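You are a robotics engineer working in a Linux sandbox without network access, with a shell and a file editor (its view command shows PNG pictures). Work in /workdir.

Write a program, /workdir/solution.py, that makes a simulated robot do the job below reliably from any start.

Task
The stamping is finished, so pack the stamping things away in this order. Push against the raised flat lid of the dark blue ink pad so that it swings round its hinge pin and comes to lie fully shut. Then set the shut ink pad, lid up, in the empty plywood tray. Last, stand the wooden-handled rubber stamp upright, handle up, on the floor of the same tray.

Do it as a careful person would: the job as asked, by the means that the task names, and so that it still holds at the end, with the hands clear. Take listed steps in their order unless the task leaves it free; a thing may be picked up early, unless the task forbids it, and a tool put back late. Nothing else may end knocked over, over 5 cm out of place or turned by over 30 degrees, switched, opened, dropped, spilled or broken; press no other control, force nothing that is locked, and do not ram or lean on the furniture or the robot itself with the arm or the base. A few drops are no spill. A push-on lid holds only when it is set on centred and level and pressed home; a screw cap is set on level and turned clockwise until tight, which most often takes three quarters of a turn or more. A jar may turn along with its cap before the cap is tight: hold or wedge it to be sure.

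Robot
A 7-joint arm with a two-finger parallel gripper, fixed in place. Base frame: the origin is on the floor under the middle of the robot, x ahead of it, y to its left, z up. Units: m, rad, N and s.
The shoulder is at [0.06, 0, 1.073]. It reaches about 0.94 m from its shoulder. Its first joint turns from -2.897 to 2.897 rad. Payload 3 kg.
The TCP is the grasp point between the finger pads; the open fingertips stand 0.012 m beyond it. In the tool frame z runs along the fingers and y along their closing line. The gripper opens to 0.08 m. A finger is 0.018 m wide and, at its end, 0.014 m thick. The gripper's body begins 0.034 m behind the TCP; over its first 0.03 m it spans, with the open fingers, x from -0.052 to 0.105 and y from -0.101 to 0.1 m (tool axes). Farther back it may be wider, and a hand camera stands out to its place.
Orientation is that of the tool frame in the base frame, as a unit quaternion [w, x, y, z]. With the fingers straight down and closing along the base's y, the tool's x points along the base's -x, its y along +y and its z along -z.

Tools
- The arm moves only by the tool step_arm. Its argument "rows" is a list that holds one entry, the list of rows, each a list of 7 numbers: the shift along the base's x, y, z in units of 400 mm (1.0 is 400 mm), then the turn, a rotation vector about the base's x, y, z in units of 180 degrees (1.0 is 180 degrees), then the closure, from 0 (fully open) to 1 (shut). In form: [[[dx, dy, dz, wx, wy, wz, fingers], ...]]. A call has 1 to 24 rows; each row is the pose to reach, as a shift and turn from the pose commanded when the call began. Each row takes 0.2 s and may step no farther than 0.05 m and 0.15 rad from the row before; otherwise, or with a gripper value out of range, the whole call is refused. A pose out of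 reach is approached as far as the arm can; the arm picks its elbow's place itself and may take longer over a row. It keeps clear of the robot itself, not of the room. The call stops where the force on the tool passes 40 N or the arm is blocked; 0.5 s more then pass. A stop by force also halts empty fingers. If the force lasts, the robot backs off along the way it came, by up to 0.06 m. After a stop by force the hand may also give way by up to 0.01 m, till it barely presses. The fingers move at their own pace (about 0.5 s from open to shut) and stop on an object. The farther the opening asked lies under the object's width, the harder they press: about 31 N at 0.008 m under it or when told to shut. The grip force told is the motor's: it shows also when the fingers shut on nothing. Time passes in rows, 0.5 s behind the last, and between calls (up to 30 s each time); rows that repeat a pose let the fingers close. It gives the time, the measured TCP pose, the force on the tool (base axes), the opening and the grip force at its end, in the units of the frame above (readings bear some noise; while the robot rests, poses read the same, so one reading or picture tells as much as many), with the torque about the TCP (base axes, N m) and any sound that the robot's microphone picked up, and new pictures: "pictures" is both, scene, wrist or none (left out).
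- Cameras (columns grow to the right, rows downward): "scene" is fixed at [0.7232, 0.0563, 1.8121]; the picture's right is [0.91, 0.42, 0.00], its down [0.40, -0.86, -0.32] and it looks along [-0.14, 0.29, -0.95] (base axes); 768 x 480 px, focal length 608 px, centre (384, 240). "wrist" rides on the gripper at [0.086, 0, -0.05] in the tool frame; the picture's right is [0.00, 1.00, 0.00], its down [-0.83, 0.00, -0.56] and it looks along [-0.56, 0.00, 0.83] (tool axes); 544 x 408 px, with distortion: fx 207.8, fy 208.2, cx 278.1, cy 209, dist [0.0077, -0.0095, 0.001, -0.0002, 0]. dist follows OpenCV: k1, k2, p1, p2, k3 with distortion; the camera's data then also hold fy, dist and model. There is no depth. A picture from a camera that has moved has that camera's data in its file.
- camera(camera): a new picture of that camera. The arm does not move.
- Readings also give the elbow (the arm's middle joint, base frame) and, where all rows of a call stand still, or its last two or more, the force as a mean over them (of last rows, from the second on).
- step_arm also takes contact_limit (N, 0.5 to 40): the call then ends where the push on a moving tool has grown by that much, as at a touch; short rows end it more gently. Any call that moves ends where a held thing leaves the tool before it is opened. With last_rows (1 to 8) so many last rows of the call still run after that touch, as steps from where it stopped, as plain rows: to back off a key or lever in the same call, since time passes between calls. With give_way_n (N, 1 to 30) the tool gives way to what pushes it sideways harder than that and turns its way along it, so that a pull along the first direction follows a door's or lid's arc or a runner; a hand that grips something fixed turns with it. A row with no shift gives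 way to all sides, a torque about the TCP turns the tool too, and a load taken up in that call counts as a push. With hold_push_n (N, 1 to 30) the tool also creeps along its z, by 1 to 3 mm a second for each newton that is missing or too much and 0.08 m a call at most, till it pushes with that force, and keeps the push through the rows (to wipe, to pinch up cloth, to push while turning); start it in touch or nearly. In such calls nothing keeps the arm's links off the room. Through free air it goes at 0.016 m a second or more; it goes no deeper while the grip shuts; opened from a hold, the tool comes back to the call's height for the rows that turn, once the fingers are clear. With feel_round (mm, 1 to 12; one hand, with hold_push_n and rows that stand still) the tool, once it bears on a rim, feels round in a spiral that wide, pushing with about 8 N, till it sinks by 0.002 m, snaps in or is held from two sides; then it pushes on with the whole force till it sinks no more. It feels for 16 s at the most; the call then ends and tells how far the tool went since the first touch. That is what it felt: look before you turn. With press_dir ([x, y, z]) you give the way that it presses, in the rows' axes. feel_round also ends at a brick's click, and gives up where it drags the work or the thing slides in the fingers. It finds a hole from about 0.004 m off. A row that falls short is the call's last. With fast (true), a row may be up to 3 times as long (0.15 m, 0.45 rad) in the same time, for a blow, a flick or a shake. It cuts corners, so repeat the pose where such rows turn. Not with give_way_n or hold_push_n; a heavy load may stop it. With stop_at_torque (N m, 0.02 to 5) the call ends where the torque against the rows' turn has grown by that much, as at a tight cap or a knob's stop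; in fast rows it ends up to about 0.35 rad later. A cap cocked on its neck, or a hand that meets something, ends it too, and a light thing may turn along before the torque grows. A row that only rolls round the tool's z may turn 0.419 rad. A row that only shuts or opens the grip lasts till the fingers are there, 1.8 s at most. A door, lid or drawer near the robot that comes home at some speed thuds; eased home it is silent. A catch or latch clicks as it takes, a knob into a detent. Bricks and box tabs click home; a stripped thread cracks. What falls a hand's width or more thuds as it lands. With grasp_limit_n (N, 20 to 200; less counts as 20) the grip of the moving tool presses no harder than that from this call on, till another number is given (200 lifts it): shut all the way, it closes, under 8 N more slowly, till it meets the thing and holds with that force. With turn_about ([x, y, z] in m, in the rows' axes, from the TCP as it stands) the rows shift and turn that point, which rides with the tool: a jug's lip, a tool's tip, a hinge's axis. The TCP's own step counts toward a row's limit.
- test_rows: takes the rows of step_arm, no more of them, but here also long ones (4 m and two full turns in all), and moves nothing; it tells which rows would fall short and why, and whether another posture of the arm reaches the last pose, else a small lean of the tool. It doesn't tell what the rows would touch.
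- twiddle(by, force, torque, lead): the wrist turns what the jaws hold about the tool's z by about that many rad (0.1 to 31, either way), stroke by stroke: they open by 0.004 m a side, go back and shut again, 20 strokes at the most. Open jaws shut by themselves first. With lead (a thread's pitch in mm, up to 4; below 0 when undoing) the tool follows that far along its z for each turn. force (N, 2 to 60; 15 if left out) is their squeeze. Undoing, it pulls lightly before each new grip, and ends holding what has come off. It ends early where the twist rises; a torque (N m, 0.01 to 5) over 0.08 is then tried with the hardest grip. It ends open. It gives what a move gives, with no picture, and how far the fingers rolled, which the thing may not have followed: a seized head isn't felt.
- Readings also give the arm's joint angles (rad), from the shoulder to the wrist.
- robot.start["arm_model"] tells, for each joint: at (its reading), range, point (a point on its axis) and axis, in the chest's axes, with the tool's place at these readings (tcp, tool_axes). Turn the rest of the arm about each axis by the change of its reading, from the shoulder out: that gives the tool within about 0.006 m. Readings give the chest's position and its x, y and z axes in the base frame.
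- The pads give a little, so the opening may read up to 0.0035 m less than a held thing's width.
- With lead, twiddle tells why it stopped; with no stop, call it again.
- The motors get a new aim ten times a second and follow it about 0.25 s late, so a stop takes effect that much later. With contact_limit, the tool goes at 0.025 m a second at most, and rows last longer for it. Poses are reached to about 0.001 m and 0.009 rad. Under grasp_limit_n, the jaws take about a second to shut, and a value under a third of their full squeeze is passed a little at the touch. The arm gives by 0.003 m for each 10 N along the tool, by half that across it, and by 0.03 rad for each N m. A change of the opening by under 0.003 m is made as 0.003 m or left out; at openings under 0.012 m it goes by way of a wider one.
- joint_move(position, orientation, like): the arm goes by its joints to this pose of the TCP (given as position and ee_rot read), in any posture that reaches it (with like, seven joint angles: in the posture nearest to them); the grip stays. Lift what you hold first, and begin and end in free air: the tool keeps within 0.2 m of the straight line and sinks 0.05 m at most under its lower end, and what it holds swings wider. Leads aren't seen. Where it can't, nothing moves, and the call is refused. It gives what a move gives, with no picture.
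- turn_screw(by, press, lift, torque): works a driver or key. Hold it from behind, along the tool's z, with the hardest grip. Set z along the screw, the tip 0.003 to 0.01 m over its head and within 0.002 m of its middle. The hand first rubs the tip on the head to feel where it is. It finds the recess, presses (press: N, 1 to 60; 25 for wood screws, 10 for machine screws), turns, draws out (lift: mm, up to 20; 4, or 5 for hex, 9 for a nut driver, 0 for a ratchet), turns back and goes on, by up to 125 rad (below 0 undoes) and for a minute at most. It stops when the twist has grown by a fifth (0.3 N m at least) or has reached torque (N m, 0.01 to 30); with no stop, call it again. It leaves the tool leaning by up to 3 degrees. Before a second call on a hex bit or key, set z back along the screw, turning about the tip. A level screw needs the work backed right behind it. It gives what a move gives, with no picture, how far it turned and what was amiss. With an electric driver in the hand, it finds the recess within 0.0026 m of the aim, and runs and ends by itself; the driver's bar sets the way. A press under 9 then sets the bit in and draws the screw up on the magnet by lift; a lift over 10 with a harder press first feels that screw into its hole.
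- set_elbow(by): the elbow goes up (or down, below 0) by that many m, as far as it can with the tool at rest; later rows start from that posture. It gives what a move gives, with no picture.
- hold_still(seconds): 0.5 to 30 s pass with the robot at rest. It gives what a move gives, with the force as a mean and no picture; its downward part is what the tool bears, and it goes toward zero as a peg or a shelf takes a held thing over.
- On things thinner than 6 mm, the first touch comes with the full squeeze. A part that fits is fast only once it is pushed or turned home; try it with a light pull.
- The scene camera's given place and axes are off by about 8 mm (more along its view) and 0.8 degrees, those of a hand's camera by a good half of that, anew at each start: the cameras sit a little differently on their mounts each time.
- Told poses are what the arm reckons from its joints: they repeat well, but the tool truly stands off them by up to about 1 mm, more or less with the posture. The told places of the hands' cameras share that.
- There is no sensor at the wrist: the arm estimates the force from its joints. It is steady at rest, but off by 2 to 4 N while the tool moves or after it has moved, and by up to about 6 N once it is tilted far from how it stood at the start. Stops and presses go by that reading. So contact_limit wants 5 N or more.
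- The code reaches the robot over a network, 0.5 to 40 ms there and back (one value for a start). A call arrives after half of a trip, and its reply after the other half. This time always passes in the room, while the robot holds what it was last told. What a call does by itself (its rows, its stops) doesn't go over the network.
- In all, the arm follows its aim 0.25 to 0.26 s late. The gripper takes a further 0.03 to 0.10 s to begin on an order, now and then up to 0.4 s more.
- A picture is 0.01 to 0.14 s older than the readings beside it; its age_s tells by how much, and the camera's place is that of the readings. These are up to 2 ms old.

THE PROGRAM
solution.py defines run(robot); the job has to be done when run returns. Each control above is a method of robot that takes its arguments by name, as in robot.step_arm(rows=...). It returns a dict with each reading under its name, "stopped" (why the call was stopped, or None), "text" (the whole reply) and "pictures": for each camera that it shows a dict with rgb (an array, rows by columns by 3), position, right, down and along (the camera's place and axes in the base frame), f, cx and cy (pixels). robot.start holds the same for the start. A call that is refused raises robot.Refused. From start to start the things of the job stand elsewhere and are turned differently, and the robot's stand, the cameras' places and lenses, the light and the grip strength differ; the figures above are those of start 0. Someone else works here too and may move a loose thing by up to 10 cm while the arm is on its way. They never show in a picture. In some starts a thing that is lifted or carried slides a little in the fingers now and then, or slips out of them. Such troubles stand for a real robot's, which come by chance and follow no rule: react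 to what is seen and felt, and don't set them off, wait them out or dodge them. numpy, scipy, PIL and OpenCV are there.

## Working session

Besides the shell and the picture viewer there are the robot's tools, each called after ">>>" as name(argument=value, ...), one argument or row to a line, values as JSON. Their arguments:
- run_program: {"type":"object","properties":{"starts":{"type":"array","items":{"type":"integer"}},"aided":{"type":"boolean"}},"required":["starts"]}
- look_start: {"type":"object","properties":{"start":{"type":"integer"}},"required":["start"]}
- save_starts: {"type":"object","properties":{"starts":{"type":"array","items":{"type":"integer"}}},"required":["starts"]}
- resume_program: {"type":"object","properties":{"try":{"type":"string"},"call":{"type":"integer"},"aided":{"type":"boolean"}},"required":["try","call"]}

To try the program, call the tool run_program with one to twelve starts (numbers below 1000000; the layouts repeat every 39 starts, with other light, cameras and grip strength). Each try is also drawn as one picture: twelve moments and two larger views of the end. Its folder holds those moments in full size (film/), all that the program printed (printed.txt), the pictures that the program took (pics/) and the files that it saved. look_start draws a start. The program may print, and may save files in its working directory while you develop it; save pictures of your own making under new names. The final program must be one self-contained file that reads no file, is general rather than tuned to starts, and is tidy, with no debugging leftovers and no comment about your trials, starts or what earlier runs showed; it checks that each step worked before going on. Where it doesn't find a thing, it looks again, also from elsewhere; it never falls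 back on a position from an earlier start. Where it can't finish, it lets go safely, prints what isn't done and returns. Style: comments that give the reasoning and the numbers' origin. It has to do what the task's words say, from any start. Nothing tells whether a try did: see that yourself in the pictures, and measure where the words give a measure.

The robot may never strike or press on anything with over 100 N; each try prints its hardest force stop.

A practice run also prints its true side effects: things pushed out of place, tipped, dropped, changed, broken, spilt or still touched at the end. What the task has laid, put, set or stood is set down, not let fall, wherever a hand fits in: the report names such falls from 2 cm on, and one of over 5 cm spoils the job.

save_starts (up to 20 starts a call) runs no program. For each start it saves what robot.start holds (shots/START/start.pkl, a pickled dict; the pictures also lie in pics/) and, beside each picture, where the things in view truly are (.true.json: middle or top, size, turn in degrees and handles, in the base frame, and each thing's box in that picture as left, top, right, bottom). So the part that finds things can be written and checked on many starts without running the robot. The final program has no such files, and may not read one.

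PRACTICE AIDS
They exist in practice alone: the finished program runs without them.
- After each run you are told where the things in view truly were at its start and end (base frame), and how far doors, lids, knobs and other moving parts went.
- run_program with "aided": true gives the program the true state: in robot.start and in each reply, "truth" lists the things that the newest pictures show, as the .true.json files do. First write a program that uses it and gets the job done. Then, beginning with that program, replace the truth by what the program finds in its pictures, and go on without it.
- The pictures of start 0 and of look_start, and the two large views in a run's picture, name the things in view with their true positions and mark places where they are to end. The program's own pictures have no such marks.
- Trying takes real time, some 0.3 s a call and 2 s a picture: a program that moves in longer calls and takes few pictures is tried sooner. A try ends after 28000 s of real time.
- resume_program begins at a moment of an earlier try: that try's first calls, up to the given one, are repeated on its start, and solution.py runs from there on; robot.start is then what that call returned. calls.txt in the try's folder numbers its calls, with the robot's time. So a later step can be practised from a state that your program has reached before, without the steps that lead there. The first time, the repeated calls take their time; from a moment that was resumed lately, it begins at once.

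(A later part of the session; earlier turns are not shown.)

```bash
cd /workdir; cat dev/p5_plan.py
```

```text
# ------------------------------------------------------------------------------ planning

CLUTTER_TOP = BENCH_Z + 0.045       # the other things within reach are no taller
JAWS = {"pad": OPEN, "stamp": 0.045}    # the opening with which each thing is approached
MARGIN = 0.008                      # least gap between the hand and what it must not touch


def span(low, high, step=0.015):
    return np.linspace(low, high, int((high - low) / step) + 2)


# The face of the gripper's body, 0.034 m behind the TCP: the palm and the camera's bracket.
BODY = np.vstack([box(span(-0.052, 0.04), span(-0.101, 0.101), (-0.034,)),
                  box(span(0.055, 0.105), span(-0.045, 0.045), (-0.034,)),
                  box(span(-0.052, 0.105), (-0.045, 0.045), (-0.064,))])


def fingers(width):
    """Points on both fingers, which are 0.018 m wide and grow thicker from their ends."""
    half = width / 2
    return np.vstack([box((-0.009, 0, 0.009), (-half - thick, -half, half, half + thick), (z,))
                      for z, thick in ((TIP, 0.014), (0.002, 0.014), (-0.008, 0.015),
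                                       (-0.02, 0.021), (-0.034, 0.03))])


def solids(name, pose):
    """A thing as boxes, each given by its middle, its axes and its half size."""
    x, y = {"pad": PAD_HALF, "tray": TRAY_HALF, "stamp": STAMP_HALF}[name]
    if name == "pad":
        boxes = [((0, 0, 0.006), 0, (x, y, 0.006)),
                 (swung((0, 0, 0.0145), pose[LID]), -pose[LID], (x, y, 0.0025))]
    elif name == "tray":
        wall, top = TRAY_WALL / 2, TRAY_TOP / 2
        boxes = [((0, 0, TRAY_FLOOR / 2), 0, (x, y, TRAY_FLOOR / 2))]
        for s in (1, -1):
            boxes += [((s * (x - wall), 0, top), 0, (wall, y, top)),
                      ((0, s * (y - wall), top), 0, (x, wall, top))]
    else:
        boxes = [((0, 0, 0.01), 0, (x, y, 0.01)), ((0, 0, 0.045), 0, (y, y, 0.025))]
    return [(to_world(pose, middle), axes(pose) @ spin(0, angle), half)
            for middle, angle, half in boxes]


def gaps(points, boxes):
    """The distance of each point from the nearest box, below 0 inside it."""
    least = np.full(points.shape[:-1], 1.0)
    for middle, rotation, half in boxes:
        out = abs((points - middle) @ rotation) - half
        least = np.minimum(least, np.linalg.norm(np.maximum(out, 0), axis=-1)
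                           + np.minimum(out.max(-1), 0))
    return least


def footprint(name, step=0.015):
    """Points all over a thing's underside, in its own frame."""
    x, y = PAD_HALF if name == "pad" else STAMP_HALF
    return box(span(-x, x, step), span(-y, y, step), (0,))


def skin(name, pose):
    """Points on a thing that show what it would run into."""
    return np.vstack([vertices(name, pose), to_world(pose, footprint(name, 0.004) + 0.003 * UP)])


def lowest(name, pose):
    return min(vertices(name, pose)[:, 2].min(), to_world(pose, footprint(name))[:, 2].min())


def inset(points, tray):
    """How far the outermost of the points lies inside the tray's walls."""
    return (TRAY_HALF - TRAY_WALL - abs(to_local(tray, points)[:, :2])).min()


def placed(points, tool):
    return points @ tool[1].T + tool[0]


def raised(tool, height):
    return tool[0] + height * UP, tool[1]


def backed(tool, length):
    return tool[0] - length * tool[1][:, 2], tool[1]


def hold_of(pose, tool):
    """Where a thing sits in the tool's frame."""
    return (pose[:3] - tool[0]) @ tool[1], tool[1].T @ axes(pose)


def held_pose(hold, tool):
    return make_pose(placed(hold[0], tool), tool[1] @ hold[1])


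def tool_for(hold, pose):
    rotation = axes(pose) @ hold[1].T
    return pose[:3] - rotation @ hold[0], rotation


def cheapest(options):
    """The choice of the (cost, choice) pair with the least cost, or None."""
    return min(options, key=lambda option: option[0], default=(0, None))[1]


class Space:
    """What the hand and the thing that it works on have to keep clear of."""

    def __init__(self, bench, things, name):
        self.bench, self.name = bench, name
        self.things = {other: pose for other, pose in things.items() if other != name}
        self.boxes = [b for other, pose in self.things.items() for b in solids(other, pose)]

    def gap(self, points):
        clutter = np.hypot(self.bench.room(points), np.maximum(points[..., 2] - CLUTTER_TOP, 0))
        return np.minimum(gaps(points, self.boxes), clutter + MARGIN / 2)

    def hand_gap(self, tool, width, own=()):
        """The least gap round the hand. The fingers may come closer to things than the body,
        and down to the bench; own are further boxes that only the body must stay off."""
        body, tips = placed(BODY, tool), placed(fingers(width), tool)
        arm_z = wrist_centre(*tool)[2] - 0.07       # the wrist's housing
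        return min(self.gap(body).min(), gaps(body, own).min(), body[:, 2].min() - BENCH_Z,
                   arm_z - BENCH_Z, self.gap(tips).min() + MARGIN - 0.001,
                   (tips[:, 2].min() - BENCH_Z) * 20)


def crowding(gap):
    """The cost of a gap, as a length: nothing from 25 mm on."""
    return 10 * max(0.025 - gap, 0)


def viewpoint(pose, roll, z):
    """A tool pose at height z that points at a thing, and so has it in mid picture."""
    for lean in np.radians(np.arange(0, 50, 4)):
        rotation = leaning(pose[:3], azimuth(pose) + np.pi - roll, lean)
        position = pose[:3] + rotation[:, 2] * (z - pose[Z]) / rotation[2, 2]
        if in_reach(position, rotation):
            break
    return position, rotation


def stretched(place, yaw):
    """The least leaning tool pose within reach; place gives the TCP for an orientation."""
    near = place(upright(yaw))
    for lean in np.radians(np.arange(0, 58, 3)):
        rotation = leaning(near, yaw, lean)
        if in_reach(place(rotation), rotation):
            return place(rotation), rotation
    return None


def on_lid(pad, along, across, angle, yaw):
    """The tool pose in which the shut fingertips touch a point on the lid's outer face."""
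    point = to_world(pad, swung((along, across, PAD_TOP), angle))
    normal = axes(pad) @ spin(0, -angle) @ UP

    def place(rotation):
        corners = box((-0.008, 0.008), (-0.012, 0.012), (TIP,)) @ rotation.T
        middle = corners.mean(0)
        return point - middle + normal * ((middle - corners) @ normal).max()
    return stretched(place, yaw)


def lid_sweep(pad, along, bite, yaw):
    """Tool poses that push the lid shut, from just clear of it, and the lid's angle at each.

    The fingertips start bite m from its free edge and end 15 mm from it.
    """
    angles = np.linspace(max(pad[LID], 0), 0, int(max(pad[LID], 0) / 0.2) + 2)
    bites = np.linspace(bite, 0.015, len(angles))
    sweep = [on_lid(pad, along, b - PAD_HALF[1], angle, yaw) for angle, b in zip(angles, bites)]
    if any(tool is None for tool in sweep):
        return None
    away = axes(pad) @ spin(0, -min(angles[0], np.pi / 2)) @ UP
    for back in np.arange(0.008, 0.05, 0.003):
        first = stretched(lambda _: sweep[0][0] + back * away, yaw)
        if first and gaps(placed(fingers(0), first), solids("pad", pad)).min() > 0.007:
            return [first] + sweep, np.r_[angles[0], angles]
    return None


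def plan_push(space, pad, now):
    """The sweep that keeps the hand clearest, pushes nearest the middle and leans least."""
    options = []
    for bite, along in product((0.015, 0.005), (0, -0.02, 0.02, -0.036, 0.036)):
        for yaw in pad[YAW] + np.radians(np.arange(0, 360, 30)):
            found = lid_sweep(pad, along, bite, yaw)
            if found is None:
                continue
            sweep, angles = found
            gap = min(space.hand_gap(tool, 0, solids("pad", np.r_[pad[:LID], angle]))
                      for tool, angle in zip(sweep, angles))
            if gap > MARGIN:
                lean = max(np.arccos(-tool[1][2, 2]) for tool in sweep)
                options.append((crowding(gap) + 3 * abs(along) - 20 * (bite - 0.015)
                                + 0.2 * lean + 0.03 * abs(np.cos(yaw - pad[YAW]))
                                + 0.01 * twist(now, sweep[0]), sweep))
        if options and min(cost for cost, _ in options) < 0.08:
            break
    return cheapest(options)


def grasps(name, pose):
    """Tool poses that could take a thing, each with a cost."""
    options = []
    if name == "pad":
        # Across its width, the only size that the jaws span, with the tips 2 mm off its foot.
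        for shift, z, flip in product((0, -0.012, 0.012, -0.024, 0.024), (0.002, 0.006),
                                      (0, np.pi)):
            if z == 0.002 or tilt(pose) > 0.06:     # tilted, one finger reaches lower
                tool = to_world(pose, (shift, 0, TIP + z)), axes(pose) @ upright(flip)
                options.append((8 * abs(shift) + 50 * z, tool))
    elif tilt(pose) < 0.5:
        # By the widest part of the knob, under which the stamp hangs straight.
        knob = to_world(pose, (0, 0, 0.054))
        for yaw in pose[YAW] + np.radians(np.arange(0, 360, 30)):
            tool = stretched(lambda _: knob, yaw)
            if tool:
                options.append((0.2 * np.arccos(-tool[1][2, 2]) + abs(tool[1][2, 1]), tool))
    else:
        # Fallen over: leaning toward the foot takes up part of the turn that stands it up.
        handle = unit(bearing(axes(pose)[:, 2]))
        knob = to_world(pose, (0, 0, 0.058))
        for lean, flip in product(np.radians([0, 12, 18, 26, 33, 39]), (0, np.pi)):
            rotation = turn(lean * np.cross(handle, UP)) @ upright(bearing(handle) + flip)
            tips = knob[2] + (fingers(0) @ rotation.T)[:, 2].min()
            options.append((0, (knob + max(lowest(name, pose) + 0.002 - tips, 0) * UP, rotation)))
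    return [(cost, tool) for cost, tool in options if in_reach(*tool)]


def tray_places(space):
    """Poses on the tray's floor for the thing, each with a cost."""
    tray = space.things["tray"]
    if space.name == "pad":
        # Lengthwise, where the open fingers fit beside it, and well toward one end.
        spots = [(2 * (0.036 - abs(x)), x, 0, yaw) for x in (-0.036, 0.036, -0.026, 0.026)
                 for yaw in (0, np.pi)]
    else:
        spots = []
        pad = solids("pad", space.things["pad"])
        for x, y, _ in box(span(-0.088, 0.088, 0.004), span(-0.04, 0.04, 0.008), (0,)):
            for yaw in np.radians([0, 45, 90, 135]):
                points = to_world(tray, footprint("stamp") @ spin(2, yaw).T + (x, y, 0.01))
                gap = min(inset(points, tray), gaps(points, pad).min())
                spots.append((20 * (0.03 - gap) + abs(y), x, y, yaw))
        spots = [(cost, x, y, yaw + flip) for cost, x, y, yaw in sorted(spots)[:12]
                 for flip in (0, np.pi) if cost < 20 * (0.03 - 0.003) + abs(y)]
    return [(cost, np.r_[to_world(tray, (x, y, TRAY_FLOOR)), tray[YAW] + yaw, 0, 0, 0])
            for cost, x, y, yaw in spots]


def bench_places(space, near, turns, avoid=()):
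    """Poses on free bench within easy reach, each with a cost, nearest to a point first.

    They have each of the given orientations, and lie well away from the points to avoid.
    """
    spots = box(near[0] + span(-0.3, 0.3, 0.02), near[1] + span(-0.3, 0.3, 0.02), (BENCH_Z,))
    spots = np.vstack([at_height(near, BENCH_Z), spots])
    size = 0.07 if space.name == "pad" else 0.035
    radius = np.linalg.norm(spots[:, :2] - SHOULDER[:2], axis=1)
    gap = np.minimum(gaps(spots + 0.003 * UP, space.boxes), space.bench.room(spots) - 0.03) - size
    for point in avoid:
        gap = np.minimum(gap, np.linalg.norm(spots[:, :2] - point[:2], axis=1) - 0.15)
    depth = space.bench.depth(spots)
    cost = (np.linalg.norm(spots[:, :2] - near[:2], axis=1) + 3 * np.maximum(0.04 - gap, 0)
            + 3 * np.maximum(0.08 - depth, 0) + 3 * np.maximum(radius - 0.75, 0))
    good = np.flatnonzero((gap > 0.005) & (depth > 0.045) & (radius > 0.42))
    poses = [make_pose(np.zeros(3), rotation) for rotation in turns]
    return [(cost[k], np.r_[spots[k] - lowest(space.name, pose) * UP, pose[3:]])
            for k in good[np.argsort(cost[good])][:60:4] for pose in poses]


def plan_landing(space, hold, places, now):
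    """The cheapest of the places at which the hand fits, with its cost and tool pose."""
    options = []
    for cost, pose in places:
        tool = tool_for(hold, pose)
        if in_reach(*tool) and in_reach(*raised(tool, 0.035)):
            gap = space.hand_gap(tool, max(JAWS[space.name], 0.06))
            if gap > MARGIN:
                cost += (crowding(gap) / 4 + 0.2 * apart(now[0], tool[0])
                         + 0.02 * twist(now, tool) + 0.1 * np.arccos(-tool[1][2, 2]))
                options.append((cost, (cost, pose, tool)))
    return cheapest(options)


def plan_grasp(space, pose, places, now):
    """The grasp from which the thing is best taken to one of the places."""
    options = []
    for cost, tool in grasps(space.name, pose):
        gap = space.hand_gap(tool, JAWS[space.name])
        landing = gap > MARGIN and plan_landing(space, hold_of(pose, tool), places, tool)
        if landing:
            options.append((cost + landing[0] + crowding(gap) + 0.01 * twist(now, tool),
                            tool))
    return cheapest(options)


def plan_route(space, hold, start, goal):
    """Tool poses that carry a thing from start to goal, both already lifted.

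    A low route round what stands in the way is preferred to one over it, and one over the
    open bench to one along its edge, so that a thing which slips out comes to no harm.
    """
    load = np.vstack([placed(footprint(space.name), hold), fingers(JAWS[space.name])[:24],
                      BODY[::4]])
    first, last = to_polar(*start), to_polar(*goal)
    line = at_height(goal[0] - start[0], 0)
    across = unit(bearing(line) + np.pi / 2)
    options = []
    for climb in (0, 0.055):
        for share in (0.5, 0.25, 0.75, 0.05, 0.95):
            for aside in (0, -0.03, 0.03, -0.06, 0.06, -0.1, 0.1, -0.15, 0.15):
                via = start[0] + share * line + aside * across
                middle = first + share * (last - first)
                middle[:2] = azimuth(via), apart(via, SHOULDER)
                route = [raised(tool, climb) for tool in (start, from_polar(middle), goal)]
                path = between(route, 0.015)
                points = np.array([tool[0] for tool in path])
                gap = space.gap(np.array([placed(load, tool) for tool in path])).min(1)
                if gap.min() > MARGIN and in_reach(*route[1]):
                    risk = (60 * np.maximum(0.03 - gap, 0)
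                            + 60 * np.maximum(0.07 - space.bench.depth(points), 0))
                    length = apart(start[0], via) + apart(via, goal[0])
                    options.append((length * (1 + risk.mean()) + 20 * max(0.012 - gap.min(), 0),
                                    route + [goal]))
        if options:
            return cheapest(options)
    raise Trouble(f"there is no free way for the {space.name}")


def plan_slide(space, pad, now):
    """Tool poses that draw the shut pad, by a fingertip on its lid, into easy reach."""
    options = []
    inward = azimuth(pad) + np.pi
    for heading in inward + np.radians([0, -20, 20, -40, 40, -60, 60]):
        shifts = [d * unit(heading) for d in np.arange(0, 0.25, 0.01)]
        enough = [k for k, d in enumerate(shifts) if apart(pad[:3] + d, SHOULDER) < 0.765]
        if not enough:
            continue
        shifts = shifts[:max(enough[0], 2) + 1]
        poses = [np.r_[pad[:3] + d, pad[3:]] for d in shifts]
        gap = min(space.gap(to_world(p, footprint("pad") + 0.008 * UP)).min() for p in poses[1:])
        depth = space.bench.depth(poses[-1])
        # A touch ahead of the middle makes the pad trail straight behind the finger.
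        along, across, _ = 0.012 * unit(heading - pad[YAW])
        for roll in np.radians([-180, -150, -120, -90, -45, 0, 45, 90]):
            slide = [on_lid(p, along, across, 0, azimuth(p) + np.pi - roll) for p in poses[::2]
                     + poses[-1:]]
            if all(slide) and depth > 0.04:
                least = min(gap, *(space.hand_gap(tool, 0) for tool in slide))
                if least > MARGIN:
                    options.append((np.linalg.norm(shifts[-1]) + crowding(least)
                                    + 3 * max(0.07 - depth, 0) + 0.01 * twist(now, slide[0]),
                                    slide))
    return cheapest(options)


def plan_nudge(space, pad, now):
    """Tool poses that push the raised side of a tilted pad downhill and off the tray's wall."""
    walls = solids("tray", space.things["tray"])[1:]
    flat = np.r_[pad[:2], BENCH_Z + TRAY_FLOOR, pad[YAW], 0, 0, 0]
    downhill = bearing(axes(pad)[:, 2])
    options = []
    for veer in np.radians([0, -20, 20, -40, 40, -60, 60]):
        way = unit(downhill + veer)
        clear = [d for d in np.arange(0.01, 0.11, 0.004)
                 if gaps(skin("pad", flat) + d * way, walls).min() > 0.003]
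        if not clear or space.bench.depth(pad[:3] + clear[0] * way) < 0.03:
            continue
        # The push goes through the pad's middle, with the fingertips just over the rim.
        reach = (PAD_HALF / np.maximum(abs(way @ axes(flat))[:2], 1e-6)).min()
        touch = at_height(pad[:3] - (reach + 0.009) * way, BENCH_Z + TRAY_TOP + 0.002 + TIP)
        for flip in (0, np.pi):
            nudge = [(touch + d * way, upright(bearing(way) + flip)) for d in (-0.02, clear[0])]
            if all(in_reach(*tool) and space.hand_gap(tool, 0) > MARGIN for tool in nudge):
                options.append((clear[0] + 0.03 * abs(veer) + 0.002 * twist(now, nudge[0]), nudge))
    return cheapest(options)
```

```bash
cd /workdir; cat dev/p6_job.py
```

```text
# ------------------------------------------------------------------------------- the job

THINGS = ("tray", "stamp", "pad")
AJAR = np.radians(3)        # a picture tells the lid's angle to about half of this
CARRY_Z = BENCH_Z + 0.036   # a carried thing's foot: over the tray's rim, yet a short fall
GRIP_WIDTH = {"pad": (0.072, 0.078), "stamp": (0.018, 0.028)}
RETAKES = 4                 # how often a thing is set down afresh after sliding or slipping


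class Eyes:
    """Keeps track of where the things are."""

    def __init__(self, arm):
        self.arm, self.bench = arm, Bench()
        self.things = {}        # the latest pose of each thing
        self.sure = set()       # those measured from close by and not disturbed since
        self.mount = np.zeros(6)

    def scene(self):
        parts = arm_silhouette(self.arm.reading, self.arm.robot.start["arm_model"])
        return View(self.arm.picture("scene"), parts)

    def wrist(self):
        return View(self.arm.picture("wrist"), hand_silhouette(self.arm.reading), self.mount)

    def survey(self, names):
        """Find things roughly in the scene picture. For any that the arm hides, it moves along
        the bench and looks with both cameras."""
        found = {}
        for swing in (None, 0.9, -0.9, 0.0, 0.45, -0.45):
            if swing is not None:
                heading = np.clip(wrap(self.bench.edges[0][0]) + swing, -2.6, 2.6)
                self.arm.travel(from_polar([heading, 0.52, 1.03, 0, 0, 0]))
            views = [self.scene()] if swing is None else [self.scene(), self.wrist()]
            self.bench.add_outline(views[0])
            for name, view in product(names, views):
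                if found.get(name) is None:
                    found[name] = detect(view, name, SHOULDER, 1.0, self.bench)
            missing = [name for name in names if found[name] is None]
            if not missing:
                if len(names) == len(THINGS):
                    self.bench.add_clutter(views[0], found)
                for name, pose in found.items():
                    self.things[name] = self.settle(name, pose)
                return
        raise Trouble("cannot find the " + " or the ".join(missing))

    def settle(self, name, pose):
        """Add to a newly found pose what its outline does not tell."""
        old, tray = self.things.get(name, pose), self.things.get("tray")
        if name == "pad" and pose[LID] < 0.3 and np.cos(pose[YAW] - old[YAW]) < 0:
            pose[YAW] += np.pi      # shut, it looks alike both ways round
        if name != "tray" and tray is not None and inset(pose[None, :3], tray) > 0:
            pose[Z] += TRAY_FLOOR
        return pose

    def locate(self, view, name):
        """A thing's pose if it is where it was, or within a shove of that; else None."""
        pose, share, _ = fit(name, self.things[name], freedom(name), [view])
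        tint, visible = colour_match(view, name, pose)
        if share > 0.8 * min(1, 2 * visible) and tint > 0.5 and visible > 0.25:
            return pose
        pose = detect(view, name, self.things[name], 0.2, self.bench)
        return None if pose is None else fit(name, self.settle(name, pose), freedom(name),
                                             [view])[0]

    def observe(self, view, focus):
        """Measure the thing in focus anew, and notice if another in view has been moved."""
        for name, old in list(self.things.items()):
            if colour_match(view, name, old)[1] < (0.3 if name == focus else 0.9):
                continue
            pose = self.locate(view, name)
            if pose is None:
                self.sure.discard(name)
            elif name == focus:
                self.things[name] = pose
                self.sure.add(name)
            elif apart(pose, old) > 0.02:       # slanting views are good to about half of that
                self.things[name] = pose
                self.sure.discard(name)

    def look(self, name):
        """Measure a thing from above, searching for it if it is not there."""
        for _ in range(4):
            expected = self.things[name]
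            roll = np.clip(to_polar(*self.arm.pose)[5], -3.1, 1.5)
            self.arm.travel(viewpoint(expected, roll, TRAVEL_Z + 0.03 * (name == "tray")))
            self.sure.discard(name)
            view = self.wrist()
            self.observe(view, name)
            if name not in self.sure:
                self.survey([name])
            elif apart(self.things[name], expected) < 0.04:
                if name != "tray" and not self.lies_flat(view, name):
                    self.measure_askew(name)
                return
        raise Trouble(f"cannot get a good look at the {name}")

    def walk_round(self, name):
        """Views of a thing from three sides, the first and the last opposite each other."""
        rolls = (0.8, -0.8, -2.35) if to_polar(*self.arm.pose)[5] > -0.8 else (-2.35, -0.8, 0.8)
        views = []
        for roll, z in zip(rolls, (TRAVEL_Z, TRAVEL_Z + 0.05, TRAVEL_Z)):
            self.arm.travel(viewpoint(self.things[name], roll, z))
            views.append(self.wrist())
        return views

    def lies_flat(self, view, name):
        """Whether a thing fits its picture as lying flat, and not across the tray's wall."""
        pose = self.things[name]
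        walls = solids("tray", self.things["tray"])[1:]
        return (fit(name, pose, freedom(name), [view], (2,))[1] > 0.7
                and gaps(skin(name, pose), walls).min() > -0.002)

    def measure_askew(self, name):
        """Fit height and tilt as well, for a thing that may have fallen onto something."""
        views = self.walk_round(name)
        starts = [self.things[name]]
        for view in views:
            starts += match(view, name, self.things[name][:2], self.bench)[:2]
        fits = [fit(name, self.settle(name, start.copy()), freedom(name, loose=True), views,
                    (20, 16, 12, 8, 5, 3, 2, 2)) for start in starts]
        pose, share, _ = max(fits, key=lambda result: result[1])
        if share < 0.5:
            self.sure.discard(name)
            raise Trouble(f"cannot make out how the {name} lies")
        if tilt(pose) < 0.06 and pose[Z] < BENCH_Z + TRAY_FLOOR + 0.004:
            pose = self.settle(name, np.r_[pose[:2], BENCH_Z, pose[YAW], 0, 0, pose[LID]])
        self.things[name] = pose

    def calibrate(self):
        """Fit the wrist camera's mounting error to views of the pad from three sides.

        The jaws clear the pad by only 2 mm a side, which is less than that error.
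        """
        for _ in range(3):
            views, guess = self.walk_round("pad"), self.things["pad"].copy()
            # The error shifts the pad one way in one view and the other way in the opposite.
            guess[:2] = np.mean([match(view, "pad", guess[:2], self.bench, [guess])[0][:2]
                                 for view in views[::2]], 0)
            pose, share, mount = fit("pad", guess, freedom("pad"), views,
                                     (20, 16, 12, 8, 5, 3, 2, 2), self.mount)
            if share > 0.8:
                self.mount, self.things["pad"] = mount, pose
                self.sure.add("pad")
                return
            self.arm.travel(from_polar([azimuth(guess), 0.5, 1.03, 0, 0, 0]))
            self.survey(["pad"])
        raise Trouble("the wrist camera's pictures of the pad do not agree")


class Hand:
    """Takes, carries and sets down a thing, and notices when it slides or slips out."""

    def __init__(self, arm, eyes):
        self.arm, self.eyes = arm, eyes
        self.name = None        # what is held,
        self.hold = None        # where it sits in the fingers,
        self.source = None      # where it was taken from
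        self.first_view = None  # and how it looked then

    @property
    def pose(self):
        return held_pose(self.hold, self.arm.pose)

    def space(self, name):
        return Space(self.eyes.bench, self.eyes.things, name)

    def last_look(self, name):
        """Make sure, just before touching a thing, that nothing was moved meanwhile."""
        before = self.eyes.things[name]
        self.eyes.observe(self.eyes.wrist(), name)
        now = self.eyes.things[name]
        if (len(self.eyes.sure) < len(THINGS) or apart(now, before) > 0.008
                or abs(wrap(now[YAW] - before[YAW])) > 0.15):
            raise Trouble("something is no longer where it was")

    def point_at(self, name, tool):
        """Bring the shut fingertips to a pose close to a thing, to push it from there."""
        self.arm.travel(tool)
        self.last_look(name)
        self.arm.grip(0)
        self.eyes.sure.discard(name)
        self.arm.go([tool], 0.01, contact_limit=8)

    def take(self, name, places):
        """Grip a thing so that it can be taken to one of the places, if there is such a grip."""
        things = self.eyes.things
        tool = plan_grasp(self.space(name), things[name], places, self.arm.pose)
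        if tool is None:
            return False
        hold = hold_of(things[name], tool)
        self.arm.travel(backed(tool, 0.035))
        self.last_look(name)
        self.arm.go([backed(tool, 0.035)], 0.01, contact_limit=8)
        self.last_look(name)
        tool = tool_for(hold, things[name])
        self.eyes.sure.discard(name)
        if JAWS[name] < OPEN:
            self.arm.grip(JAWS[name])
        self.arm.go([backed(tool, 0.022)], 0.01)
        if self.arm.feel(tool) > 0.004:
            self.arm.go([backed(tool, 0.035)], 0.01)
            raise Trouble(f"the fingers met something on their way round the {name}")
        self.arm.grip(0)
        low, high = GRIP_WIDTH[name]
        if not low < self.arm.width < high:
            self.arm.grip(JAWS[name])
            raise Trouble(f"the fingers missed the {name}")
        self.first_view = self.eyes.wrist()
        self.source = fit(name, things[name], freedom(name), [self.first_view])[0]
        self.name, self.hold = name, hold_of(self.source, self.arm.pose)
        return True

    def check_grip(self):
        if self.arm.width < 0.006:      # thinner than the stamp's neck
            name, pose = self.name, self.pose
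            self.eyes.things[name] = self.eyes.settle(
                name, np.r_[pose[:2], BENCH_Z, pose[YAW], 0, 0, 0])
            self.name = None
            raise Trouble(f"the {name} slipped out of the fingers")

    def carry(self, poses, step=0.02):
        try:
            self.arm.go(poses, step)
        finally:
            self.check_grip()

    def has_slid(self, view):
        """Whether the held thing's edges have moved in the picture since it was gripped."""
        a, b, part, normals = outline(self.first_view, shape(self.name, self.source))
        points = vertices(self.name, self.source)
        pixels = self.first_view.project(points[a] + part * (points[b] - points[a]))
        (then, found, _), (now, _, _) = (find_edges(v, self.name, pixels, normals, 10)
                                         for v in (self.first_view, view))
        return found.any() and np.percentile(abs(now - then)[found], 75) > 1.5

    def bring_over(self, places):
        """Carry the held thing to above the best of the places, which is returned."""
        space = self.space(self.name)
        landing = plan_landing(space, self.hold, places, self.arm.pose)
        if landing is None:
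            raise Trouble(f"there is no room to set the {self.name} down")
        _, pose, tool = landing
        start = raised(self.arm.pose, max(CARRY_Z - lowest(self.name, self.pose), 0))
        goal = raised(tool, CARRY_Z - lowest(self.name, pose))
        route = plan_route(space, self.hold, start, goal)
        self.carry(route[:1])
        self.carry(route[1:])
        return pose

    def lower(self, pose):
        """Lower the held thing till it is felt to stand."""
        tool = tool_for(self.hold, pose)
        over = raised(tool, CARRY_Z - lowest(self.name, pose) - 0.004)
        self.carry([over], 0.01)
        left = self.arm.feel(raised(tool, -0.008))
        self.check_grip()
        # A thing that slid stands up to 12 mm early; one on the tray's rim would stand earlier.
        if left > 0.008 + 0.012:
            self.carry([over])
            raise Trouble(f"the {self.name} met something on its way down")

    def let_go(self):
        name, pose = self.name, self.pose
        self.arm.grip(max(JAWS[name], 0.06))
        if tilt(pose) < 0.7:
            pose = self.eyes.settle(name, np.r_[pose[:2], BENCH_Z, pose[YAW], 0, 0, 0])
        self.eyes.things[name], self.name = pose, None

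    def put(self, places):
        self.lower(self.bring_over(places))
        self.let_go()

    def empty(self):
        """Set whatever is still held on free bench or, failing that, straight down."""
        if self.name:
            # If the tray is not where it was, the spot that the thing left is the safest.
            near = self.pose if "tray" in self.eyes.sure else self.source
            turns = [spin(2, self.pose[YAW] + a) for a in np.radians([0, -45, 45, -90, 90])]
            try:
                self.put(bench_places(self.space(self.name), near, turns))
            except Trouble as trouble:
                print(f"Trouble: {trouble}.")
        if self.name:
            self.arm.feel(raised(self.arm.pose, BENCH_Z - lowest(self.name, self.pose) - 0.005))
            self.let_go()


class Job:
    """The steps of the job; the next is always chosen from how the things were last seen."""

    def __init__(self, robot):
        self.arm = Arm(robot)
        self.eyes = Eyes(self.arm)
        self.hand = Hand(self.arm, self.eyes)
        self.things = self.eyes.things
        self.lid_pressed = False    # felt to be shut, and not jolted since
        self.packed = set()         # set down in the tray by hand, the pad with its lid shut
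        self.retakes = RETAKES

    def lid_shut(self):
        return self.lid_pressed and self.things["pad"][LID] < AJAR

    def in_tray(self, name):
        pose = self.things[name]
        return (tilt(pose) < 0.06 and abs(pose[Z] - BENCH_Z - TRAY_FLOOR) < 0.003
                and inset(to_world(pose, footprint(name)), self.things["tray"]) > -0.003)

    def left_to_do(self):
        if not self.things:
            return ["find the things and pack them away"]
        checks = [(self.lid_shut(), "shut the ink pad"),
                  (self.in_tray("pad"), "set the ink pad in the tray"),
                  (self.in_tray("stamp"), "stand the stamp in the tray")]
        return [text for done, text in checks if not done]

    def next_step(self):
        """Look at what was disturbed and do what is needed next; True if nothing is."""
        for name in THINGS:
            if name not in self.eyes.sure:
                self.eyes.look(name)
        if len(self.eyes.sure) < len(THINGS):
            return False
        if not self.lid_shut():
            self.shut_lid()
        elif not (self.in_tray("pad") and "pad" in self.packed):
            self.pack_pad()
        elif not (self.in_tray("stamp") and "stamp" in self.packed):
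            self.pack_stamp()
        else:
            return True
        return False

    def shut_lid(self):
        sweep = plan_push(self.hand.space("pad"), self.things["pad"], self.arm.pose)
        if sweep is None:
            return self.make_room()
        self.packed.discard("pad")
        self.hand.point_at("pad", sweep[0])
        self.arm.move(sweep[1:-1], 0.008, contact_limit=12)
        # Press on, till the lid is felt to lie on its base at the height of a shut pad.
        left = self.arm.feel(raised(sweep[-1], -0.008), force=8)
        self.lid_pressed = 0.002 < left < 0.012
        self.things["pad"][LID] = 0

    def pack(self, name):
        """Take a thing to the tray and set it down there; False if it cannot be gripped."""
        places = tray_places(self.hand.space(name))
        if self.in_tray(name):      # it fell in, or its lid had to be pressed again
            self.retakes -= 1
            if self.retakes < 0 or not self.hand.take(name, places):
                self.packed.add(name)
                return True
        elif not self.hand.take(name, places):
            return False
        # Sliding or falling jolts the lid open by a few degrees.
        pressed, self.lid_pressed = self.lid_pressed, name != "pad"
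        pose = self.hand.bring_over(places)
        view = self.eyes.wrist()
        if name == "pad" and self.retakes > 0 and self.hand.has_slid(view):
            self.retakes -= 1
            raise Trouble("the pad slid in the fingers, which may have lifted its lid")
        self.hand.lower(self.aim_afresh(view, pose))
        self.lid_pressed = pressed and not (name == "pad" and self.hand.has_slid(self.eyes.wrist()))
        self.hand.let_go()
        self.packed.add(name)
        self.eyes.sure.clear()
        return True

    def aim_afresh(self, view, pose):
        """The place in the tray, corrected by a last look at the tray from over it."""
        old = self.things["tray"]
        view.hide(vertices(self.hand.name, self.hand.pose))
        tray = self.eyes.locate(view, "tray")
        if tray is None or apart(tray, old) > 0.01 or abs(np.sin(tray[YAW] - old[YAW])) > 0.1:
            self.eyes.sure.discard("tray")
            raise Trouble("the tray is no longer where it was")
        tray[YAW] = old[YAW] + wrap(2 * (tray[YAW] - old[YAW])) / 2
        return np.r_[to_world(tray, to_local(old, pose[:3])),
                     pose[YAW] + tray[YAW] - old[YAW], 0, 0, 0]

    def pack_pad(self):
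        if self.pack("pad"):
            return
        space, pad = self.hand.space("pad"), self.things["pad"]
        if pad[Z] > BENCH_Z + 0.001:
            return self.push_off_rim()
        slide = not grasps("pad", pad) and plan_slide(space, pad, self.arm.pose)
        if not slide:
            return self.make_room()
        # So far out the hand has to lean, and leaning it cannot straddle the pad. So the
        # pad is first drawn closer; 3 mm past the touch the arm presses with about 8 N.
        self.hand.point_at("pad", raised(slide[0], 0.008))
        if self.arm.feel(raised(slide[0], -0.008)) < 0.002:
            raise Trouble("the finger missed the pad")
        press = self.arm.pose[0][2] - slide[0][0][2] - 0.003
        self.arm.go([raised(tool, press) for tool in slide], 0.008)
        self.things["pad"][:2] += (slide[-1][0] - slide[0][0])[:2]

    def push_off_rim(self):
        """Nudge a pad that fell across the tray's rim, till it lies flat on one side of it."""
        nudge = plan_nudge(self.hand.space("pad"), self.things["pad"], self.arm.pose)
        if nudge is None:
            return self.make_room()
        self.lid_pressed = False
        self.hand.point_at("pad", nudge[0])
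        self.arm.move(nudge[1:], 0.005, contact_limit=6)
        self.eyes.sure.clear()

    def pack_stamp(self):
        if tilt(self.things["stamp"]) > 0.5:
            self.stand_up()
        elif not self.pack("stamp"):
            raise Trouble("the stamp cannot be taken to the tray")

    def stand_up(self, avoid=()):
        """Stand the fallen stamp on the bench, or else lay it where there is room for that."""
        stamp = self.things["stamp"]
        # The hand cannot lean far enough to level the stamp, but it rights itself from 10
        # degrees, and from 30 when it lay on an end (tipping takes 28 and 50 degrees).
        under = axes(stamp).T @ -UP
        slant = turn((0.17 + max(tilt(stamp) - np.pi / 2, 0)) * unit(bearing(under) + np.pi / 2))
        for rotation in (slant, axes(stamp)):
            turns = [spin(2, yaw) @ rotation for yaw in np.radians(np.arange(0, 360, 30))]
            places = bench_places(self.hand.space("stamp"), stamp, turns,
                                  [self.things["tray"], *avoid])
            if self.hand.take("stamp", places):
                return self.hand.put(places)
        raise Trouble("the fallen stamp cannot be gripped")

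    def make_room(self):
        """Stand the stamp aside, where it keeps the hand from the pad or the tray."""
        stamp, avoid = self.things["stamp"], [self.things["pad"], self.things["tray"]]
        if min(apart(stamp, pose) for pose in avoid) > 0.2:
            raise Trouble("the hand cannot get at the pad")
        if tilt(stamp) > 0.5:
            return self.stand_up(avoid)
        turns = [spin(2, stamp[YAW] + a) for a in np.radians([0, -45, 45])]
        places = bench_places(self.hand.space("stamp"), stamp, turns, avoid)
        if not self.hand.take("stamp", places):
            raise Trouble("the stamp cannot be moved out of the way")
        self.hand.put(places)


def run(robot):
    job = Job(robot)
    done, troubles = False, 0
    try:
        job.eyes.survey(THINGS)
        job.eyes.calibrate()
        for _ in range(50):     # three steps do the job; the rest are for doing some again
            try:
                done = job.next_step()
            except (Trouble, robot.Refused) as trouble:
                print(f"Trouble: {trouble}.")
                troubles += 1
                job.hand.empty()
                job.eyes.sure.clear()
            if done or troubles > 15:
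                break
    except (Trouble, robot.Refused) as trouble:
        print(f"Giving up: {trouble}.")
    job.arm.rise(1.0)
    print("Packed away." if done else "Not done: " + "; ".join(job.left_to_do()) + ".")
```

```bash
cd /workdir; cat dev/logger.py dev/mod.py dev/mk.sh dev/sum.py
```

```text
# ======================= development logging =======================
import pickle as _pk, traceback as _tb, time as _time
_LOG=open('log.txt','w'); _TRUTH={}; _PICS=[]
np.set_printoptions(precision=4,suppress=True,linewidth=200)
def _log(*a): print(*a,file=_LOG,flush=True)
def _truepose(T):
    d={}
    if isinstance(T,dict): T=T.get('things',[])
    for x in T:
        n=x['name']
        if n=='ink pad': d['pad']=x
        if n=='lid of the ink pad': d['lid']=x
        if n=='rubber stamp': d['stamp']=x
        if n=='plywood tray' and 'top' in x: d['tray']=x
    o={}
    if 'pad' in d and 'lid' in d:
        y=np.radians(d['pad']['yaw']); c=np.array(d['pad']['centre'])
        if (np.array(d['lid']['pivot'])-c)@unit(y+np.pi/2)<0: y+=np.pi
        o['pad']=np.r_[c-UP*0.007,y,np.radians(d['pad']['tilt']),0,np.radians(d['lid']['now'])]
    if 'stamp' in d: o['stamp']=np.r_[np.array(d['stamp']['centre'])-UP*0.035,np.radians(d['stamp']['yaw']),np.radians(d['stamp']['tilt']),0,0]
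    if 'tray' in d: o['tray']=np.r_[np.array(d['tray']['top'])-UP*0.005,np.radians(d['tray']['yaw']),0,0,0]
    return o
def _err(n,p):
    t=_TRUTH.get(n)
    s='%s(%.3f %.3f %.3f y%.0f t%.0f%s)'%(n,*p[:3],np.degrees(wrap(p[3])),np.degrees(tilt(p)),' l%.1f'%np.degrees(p[6]) if n=='pad' else '')
    if t is not None:
        d=p-t; s+=' E[%.1f %.1f %.1f y%.1f%s%s]'%(*d[:3]*1e3,np.degrees(wrap(d[3]) if n=='pad' else wrap(2*d[3])/2),' L%.1f'%np.degrees(t[6]) if n=='pad' else '',' T%.0f'%np.degrees(t[4]) if t[4] else '')
    return s
class _R:
    def __init__(s,r): s.r=r; s.start=r.start; s.Refused=r.Refused; s.n=0; s.last=r.start
    def __getattr__(s,k):
        def f(**kw):
            s.n+=1; o=getattr(s.r,k)(**kw)
            if 'truth' in o and o.get('pictures'): _TRUTH.update(_truepose(o['truth']))
            if k=='camera':
                _PICS.append((s.n,kw['camera'],o['pictures'][kw['camera']],{a:b for a,b in s.last.items() if a!='pictures'},dict(_TRUTH)))
            elif 'position' in o:
                s.last=o; p,R=tool_pose(o); pol=to_polar(p,R)
                _log('   #%d t%.1f %s n%d p%s lean%.0f rho%.2f q%.2f,%.2f F%s w%.4f %s %s'%(s.n,o['t'],k[:4],len(kw.get('rows',[[]])[0]),p,np.degrees(np.hypot(*pol[3:5])),pol[5],o['joint angles'][2],o['joint angles'][6],np.array(o['contact_force']),o['width'],kw.get('contact_limit',''),(o['stopped'] or '').replace('the force on the tool changed by as much as was asked','TOUCH').replace('stopped in row','r').replace('; the commanded pose is now the measured one','')[:120]))
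            return o
        return f
def _wrap(cls,name,after=None):
    f=getattr(cls,name)
    def g(self,*a,**k):
        if after is None: _log('>',name,*[x for x in a if isinstance(x,(str,tuple)) and len(str(x))<40])
        try: r=f(self,*a,**k)
        except Trouble as e: _log('! %s: %s'%(name,e)); raise
        if after: after(self,a,r)
        return r
    setattr(cls,name,g)
for _n in ('shut_lid','pack_pad','pack_stamp','make_room','stand_up','push_off_rim'): _wrap(Job,_n)
for _n in ('take','put','lower','empty'): _wrap(Hand,_n)
_wrap(Eyes,'look')
_wrap(Eyes,'measure_askew',lambda s,a,r:_log('  ASKEW',_err(a[0],s.things[a[0]])))
_wrap(Eyes,'survey',lambda s,a,r:_log('  survey',*[_err(n,s.things[n]) for n in a[0]]))
_wrap(Eyes,'calibrate',lambda s,a,r:_log('  mount',s.mount,_err('pad',s.things['pad'])))
_wrap(Eyes,'observe',lambda s,a,r:_log('  obs#%d'%_PICS[-1][0],_err(a[1],s.things[a[1]]),'unsure:',*[n for n in THINGS if n not in s.sure]))
_wrap(Hand,'has_slid',lambda s,a,r:_log('  slid#%d'%_PICS[-1][0],r,_err(s.name,s.pose)))
_fit=fit
def fit(name,pose,spread,views,reaches=(12,7,4,3,2),mount=None):
    r=_fit(name,pose,spread,views,reaches,mount)
    if len(reaches)>4: _log('     fit',name,'n%d share %.2f'%(len(views),r[1]),'tint,vis %.2f %.2f'%colour_match(views[0],name,r[0]),_err(name,r[0]))
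    return r
_run=run
def run(robot):
    t0=_time.time(); r=_R(robot)
    try: _run(r)
    except Exception: _log(_tb.format_exc()); print(_tb.format_exc()[-600:])
    _log('END calls',r.n,'real %.0f'%(_time.time()-t0)); _pk.dump(_PICS,open('pics.pkl','wb'))
import glob,pickle,sys
sys.path.insert(0,'/workdir')
exec(''.join(open(f).read() for f in sorted(glob.glob('/workdir/dev/p[0-9]_*.py'))))
np.set_printoptions(precision=4,suppress=True,linewidth=160)
def draw(view,items,scale=1):
    im=view.rgb[:,:,::-1].astype(np.uint8).copy(); im[view.clear<.5]//=2
    im=cv2.resize(im,None,fx=scale,fy=scale,interpolation=cv2.INTER_CUBIC)
    for n,p in items:
        for pts,_ in shape(n,p):
            h=cv2.convexHull((((view.project(pts)+.5)*scale-.5)*16).astype(np.int32)); cv2.polylines(im,[h],True,(0,255,0),1,cv2.LINE_AA,4)
    return im
def truepose(T):
    d={}
    for x in T:
        n=x['name']
        if n=='ink pad': d['pad']=x
        if n=='lid of the ink pad': d['lid']=x
        if n=='rubber stamp': d['stamp']=x
        if n=='plywood tray' and 'top' in x: d['tray']=x
    o={}
    if 'pad' in d and 'lid' in d:
        ax=d['lid']['axis']; y=np.radians(d['pad']['yaw']); c=np.array(d['pad']['centre'])
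        if (np.array(d['lid']['pivot'])-c)@unit(y+np.pi/2)<0: y+=np.pi
        o['pad']=np.r_[c-UP*0.007,y,0,0,np.radians(d['lid']['now'])]
    if 'stamp' in d: o['stamp']=np.r_[np.array(d['stamp']['centre'])-UP*0.035,np.radians(d['stamp']['yaw']),0,0,0]
    if 'tray' in d: o['tray']=np.r_[np.array(d['tray']['top'])-UP*0.005,np.radians(d['tray']['yaw']),0,0,0]
    return o
def fing(l):
    q=l['ee_rot'];R=Rotation.from_quat([q[1],q[2],q[3],q[0]]).as_matrix();p=np.array(l['position']);w=l['width']/2
    P=[]
    for s in(1,-1):
        P.append(box((-.012,.012),(s*(w-.003),s*(w+.017)),(-.012,.015)))
        P.append(np.vstack([box((-.012,.012),(s*w,s*(w+.018)),(-.008,)),box((-.013,.015),(s*(w+.003),s*(w+.033)),(-.04,))]))
    P.append(box((-.05,.022),(-.11,.11),(-.034,-.06)))
    return [x@R.T+p for x in P]
#!/bin/bash
# mk.sh [final] : assemble solution.py
cd /workdir; python3 - "$@" <<'PY'
import glob,sys
s='\n\n\n'.join(open(f).read().strip('\n') for f in sorted(glob.glob('dev/p[0-9]_*.py')))+'\n'
if 'final' not in sys.argv:
    for e in sys.argv[1:]: s+=open('dev/'+e+'.py').read()
    s+=open('dev/logger.py').read()
open('solution.py','w').write(s); compile(s,'s','exec'); print(len(s.splitlines()),'lines')
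PY
import sys,glob,re
for d in sorted(glob.glob('/workdir/runs/%s_*'%sys.argv[1].zfill(3))):
    L=open(d+'/log.txt').read().splitlines()
    steps=[]
    for l in L:
        if re.match(r'> (shut_lid|pack_|make_room|stand_up|push_off|put)',l): steps.append(l[2:].strip())
        elif l.startswith('! ') and (not steps or steps[-1]!='!'+l.split(': ',1)[1][:40]): steps.append('!'+l.split(': ',1)[1][:40])
        elif 'ASKEW' in l: steps.append('ASKEW')
        elif l.startswith('  survey'): steps.append('survey')
        elif 'Error' in l: steps.append(l)
    m=[l for l in L if l.startswith('  mount')]
    print(d.split('_')[-1],L[-1],'|',', '.join(steps),'|',m[0].split('E')[-1] if m and 'E[' in m[0] else '')
```

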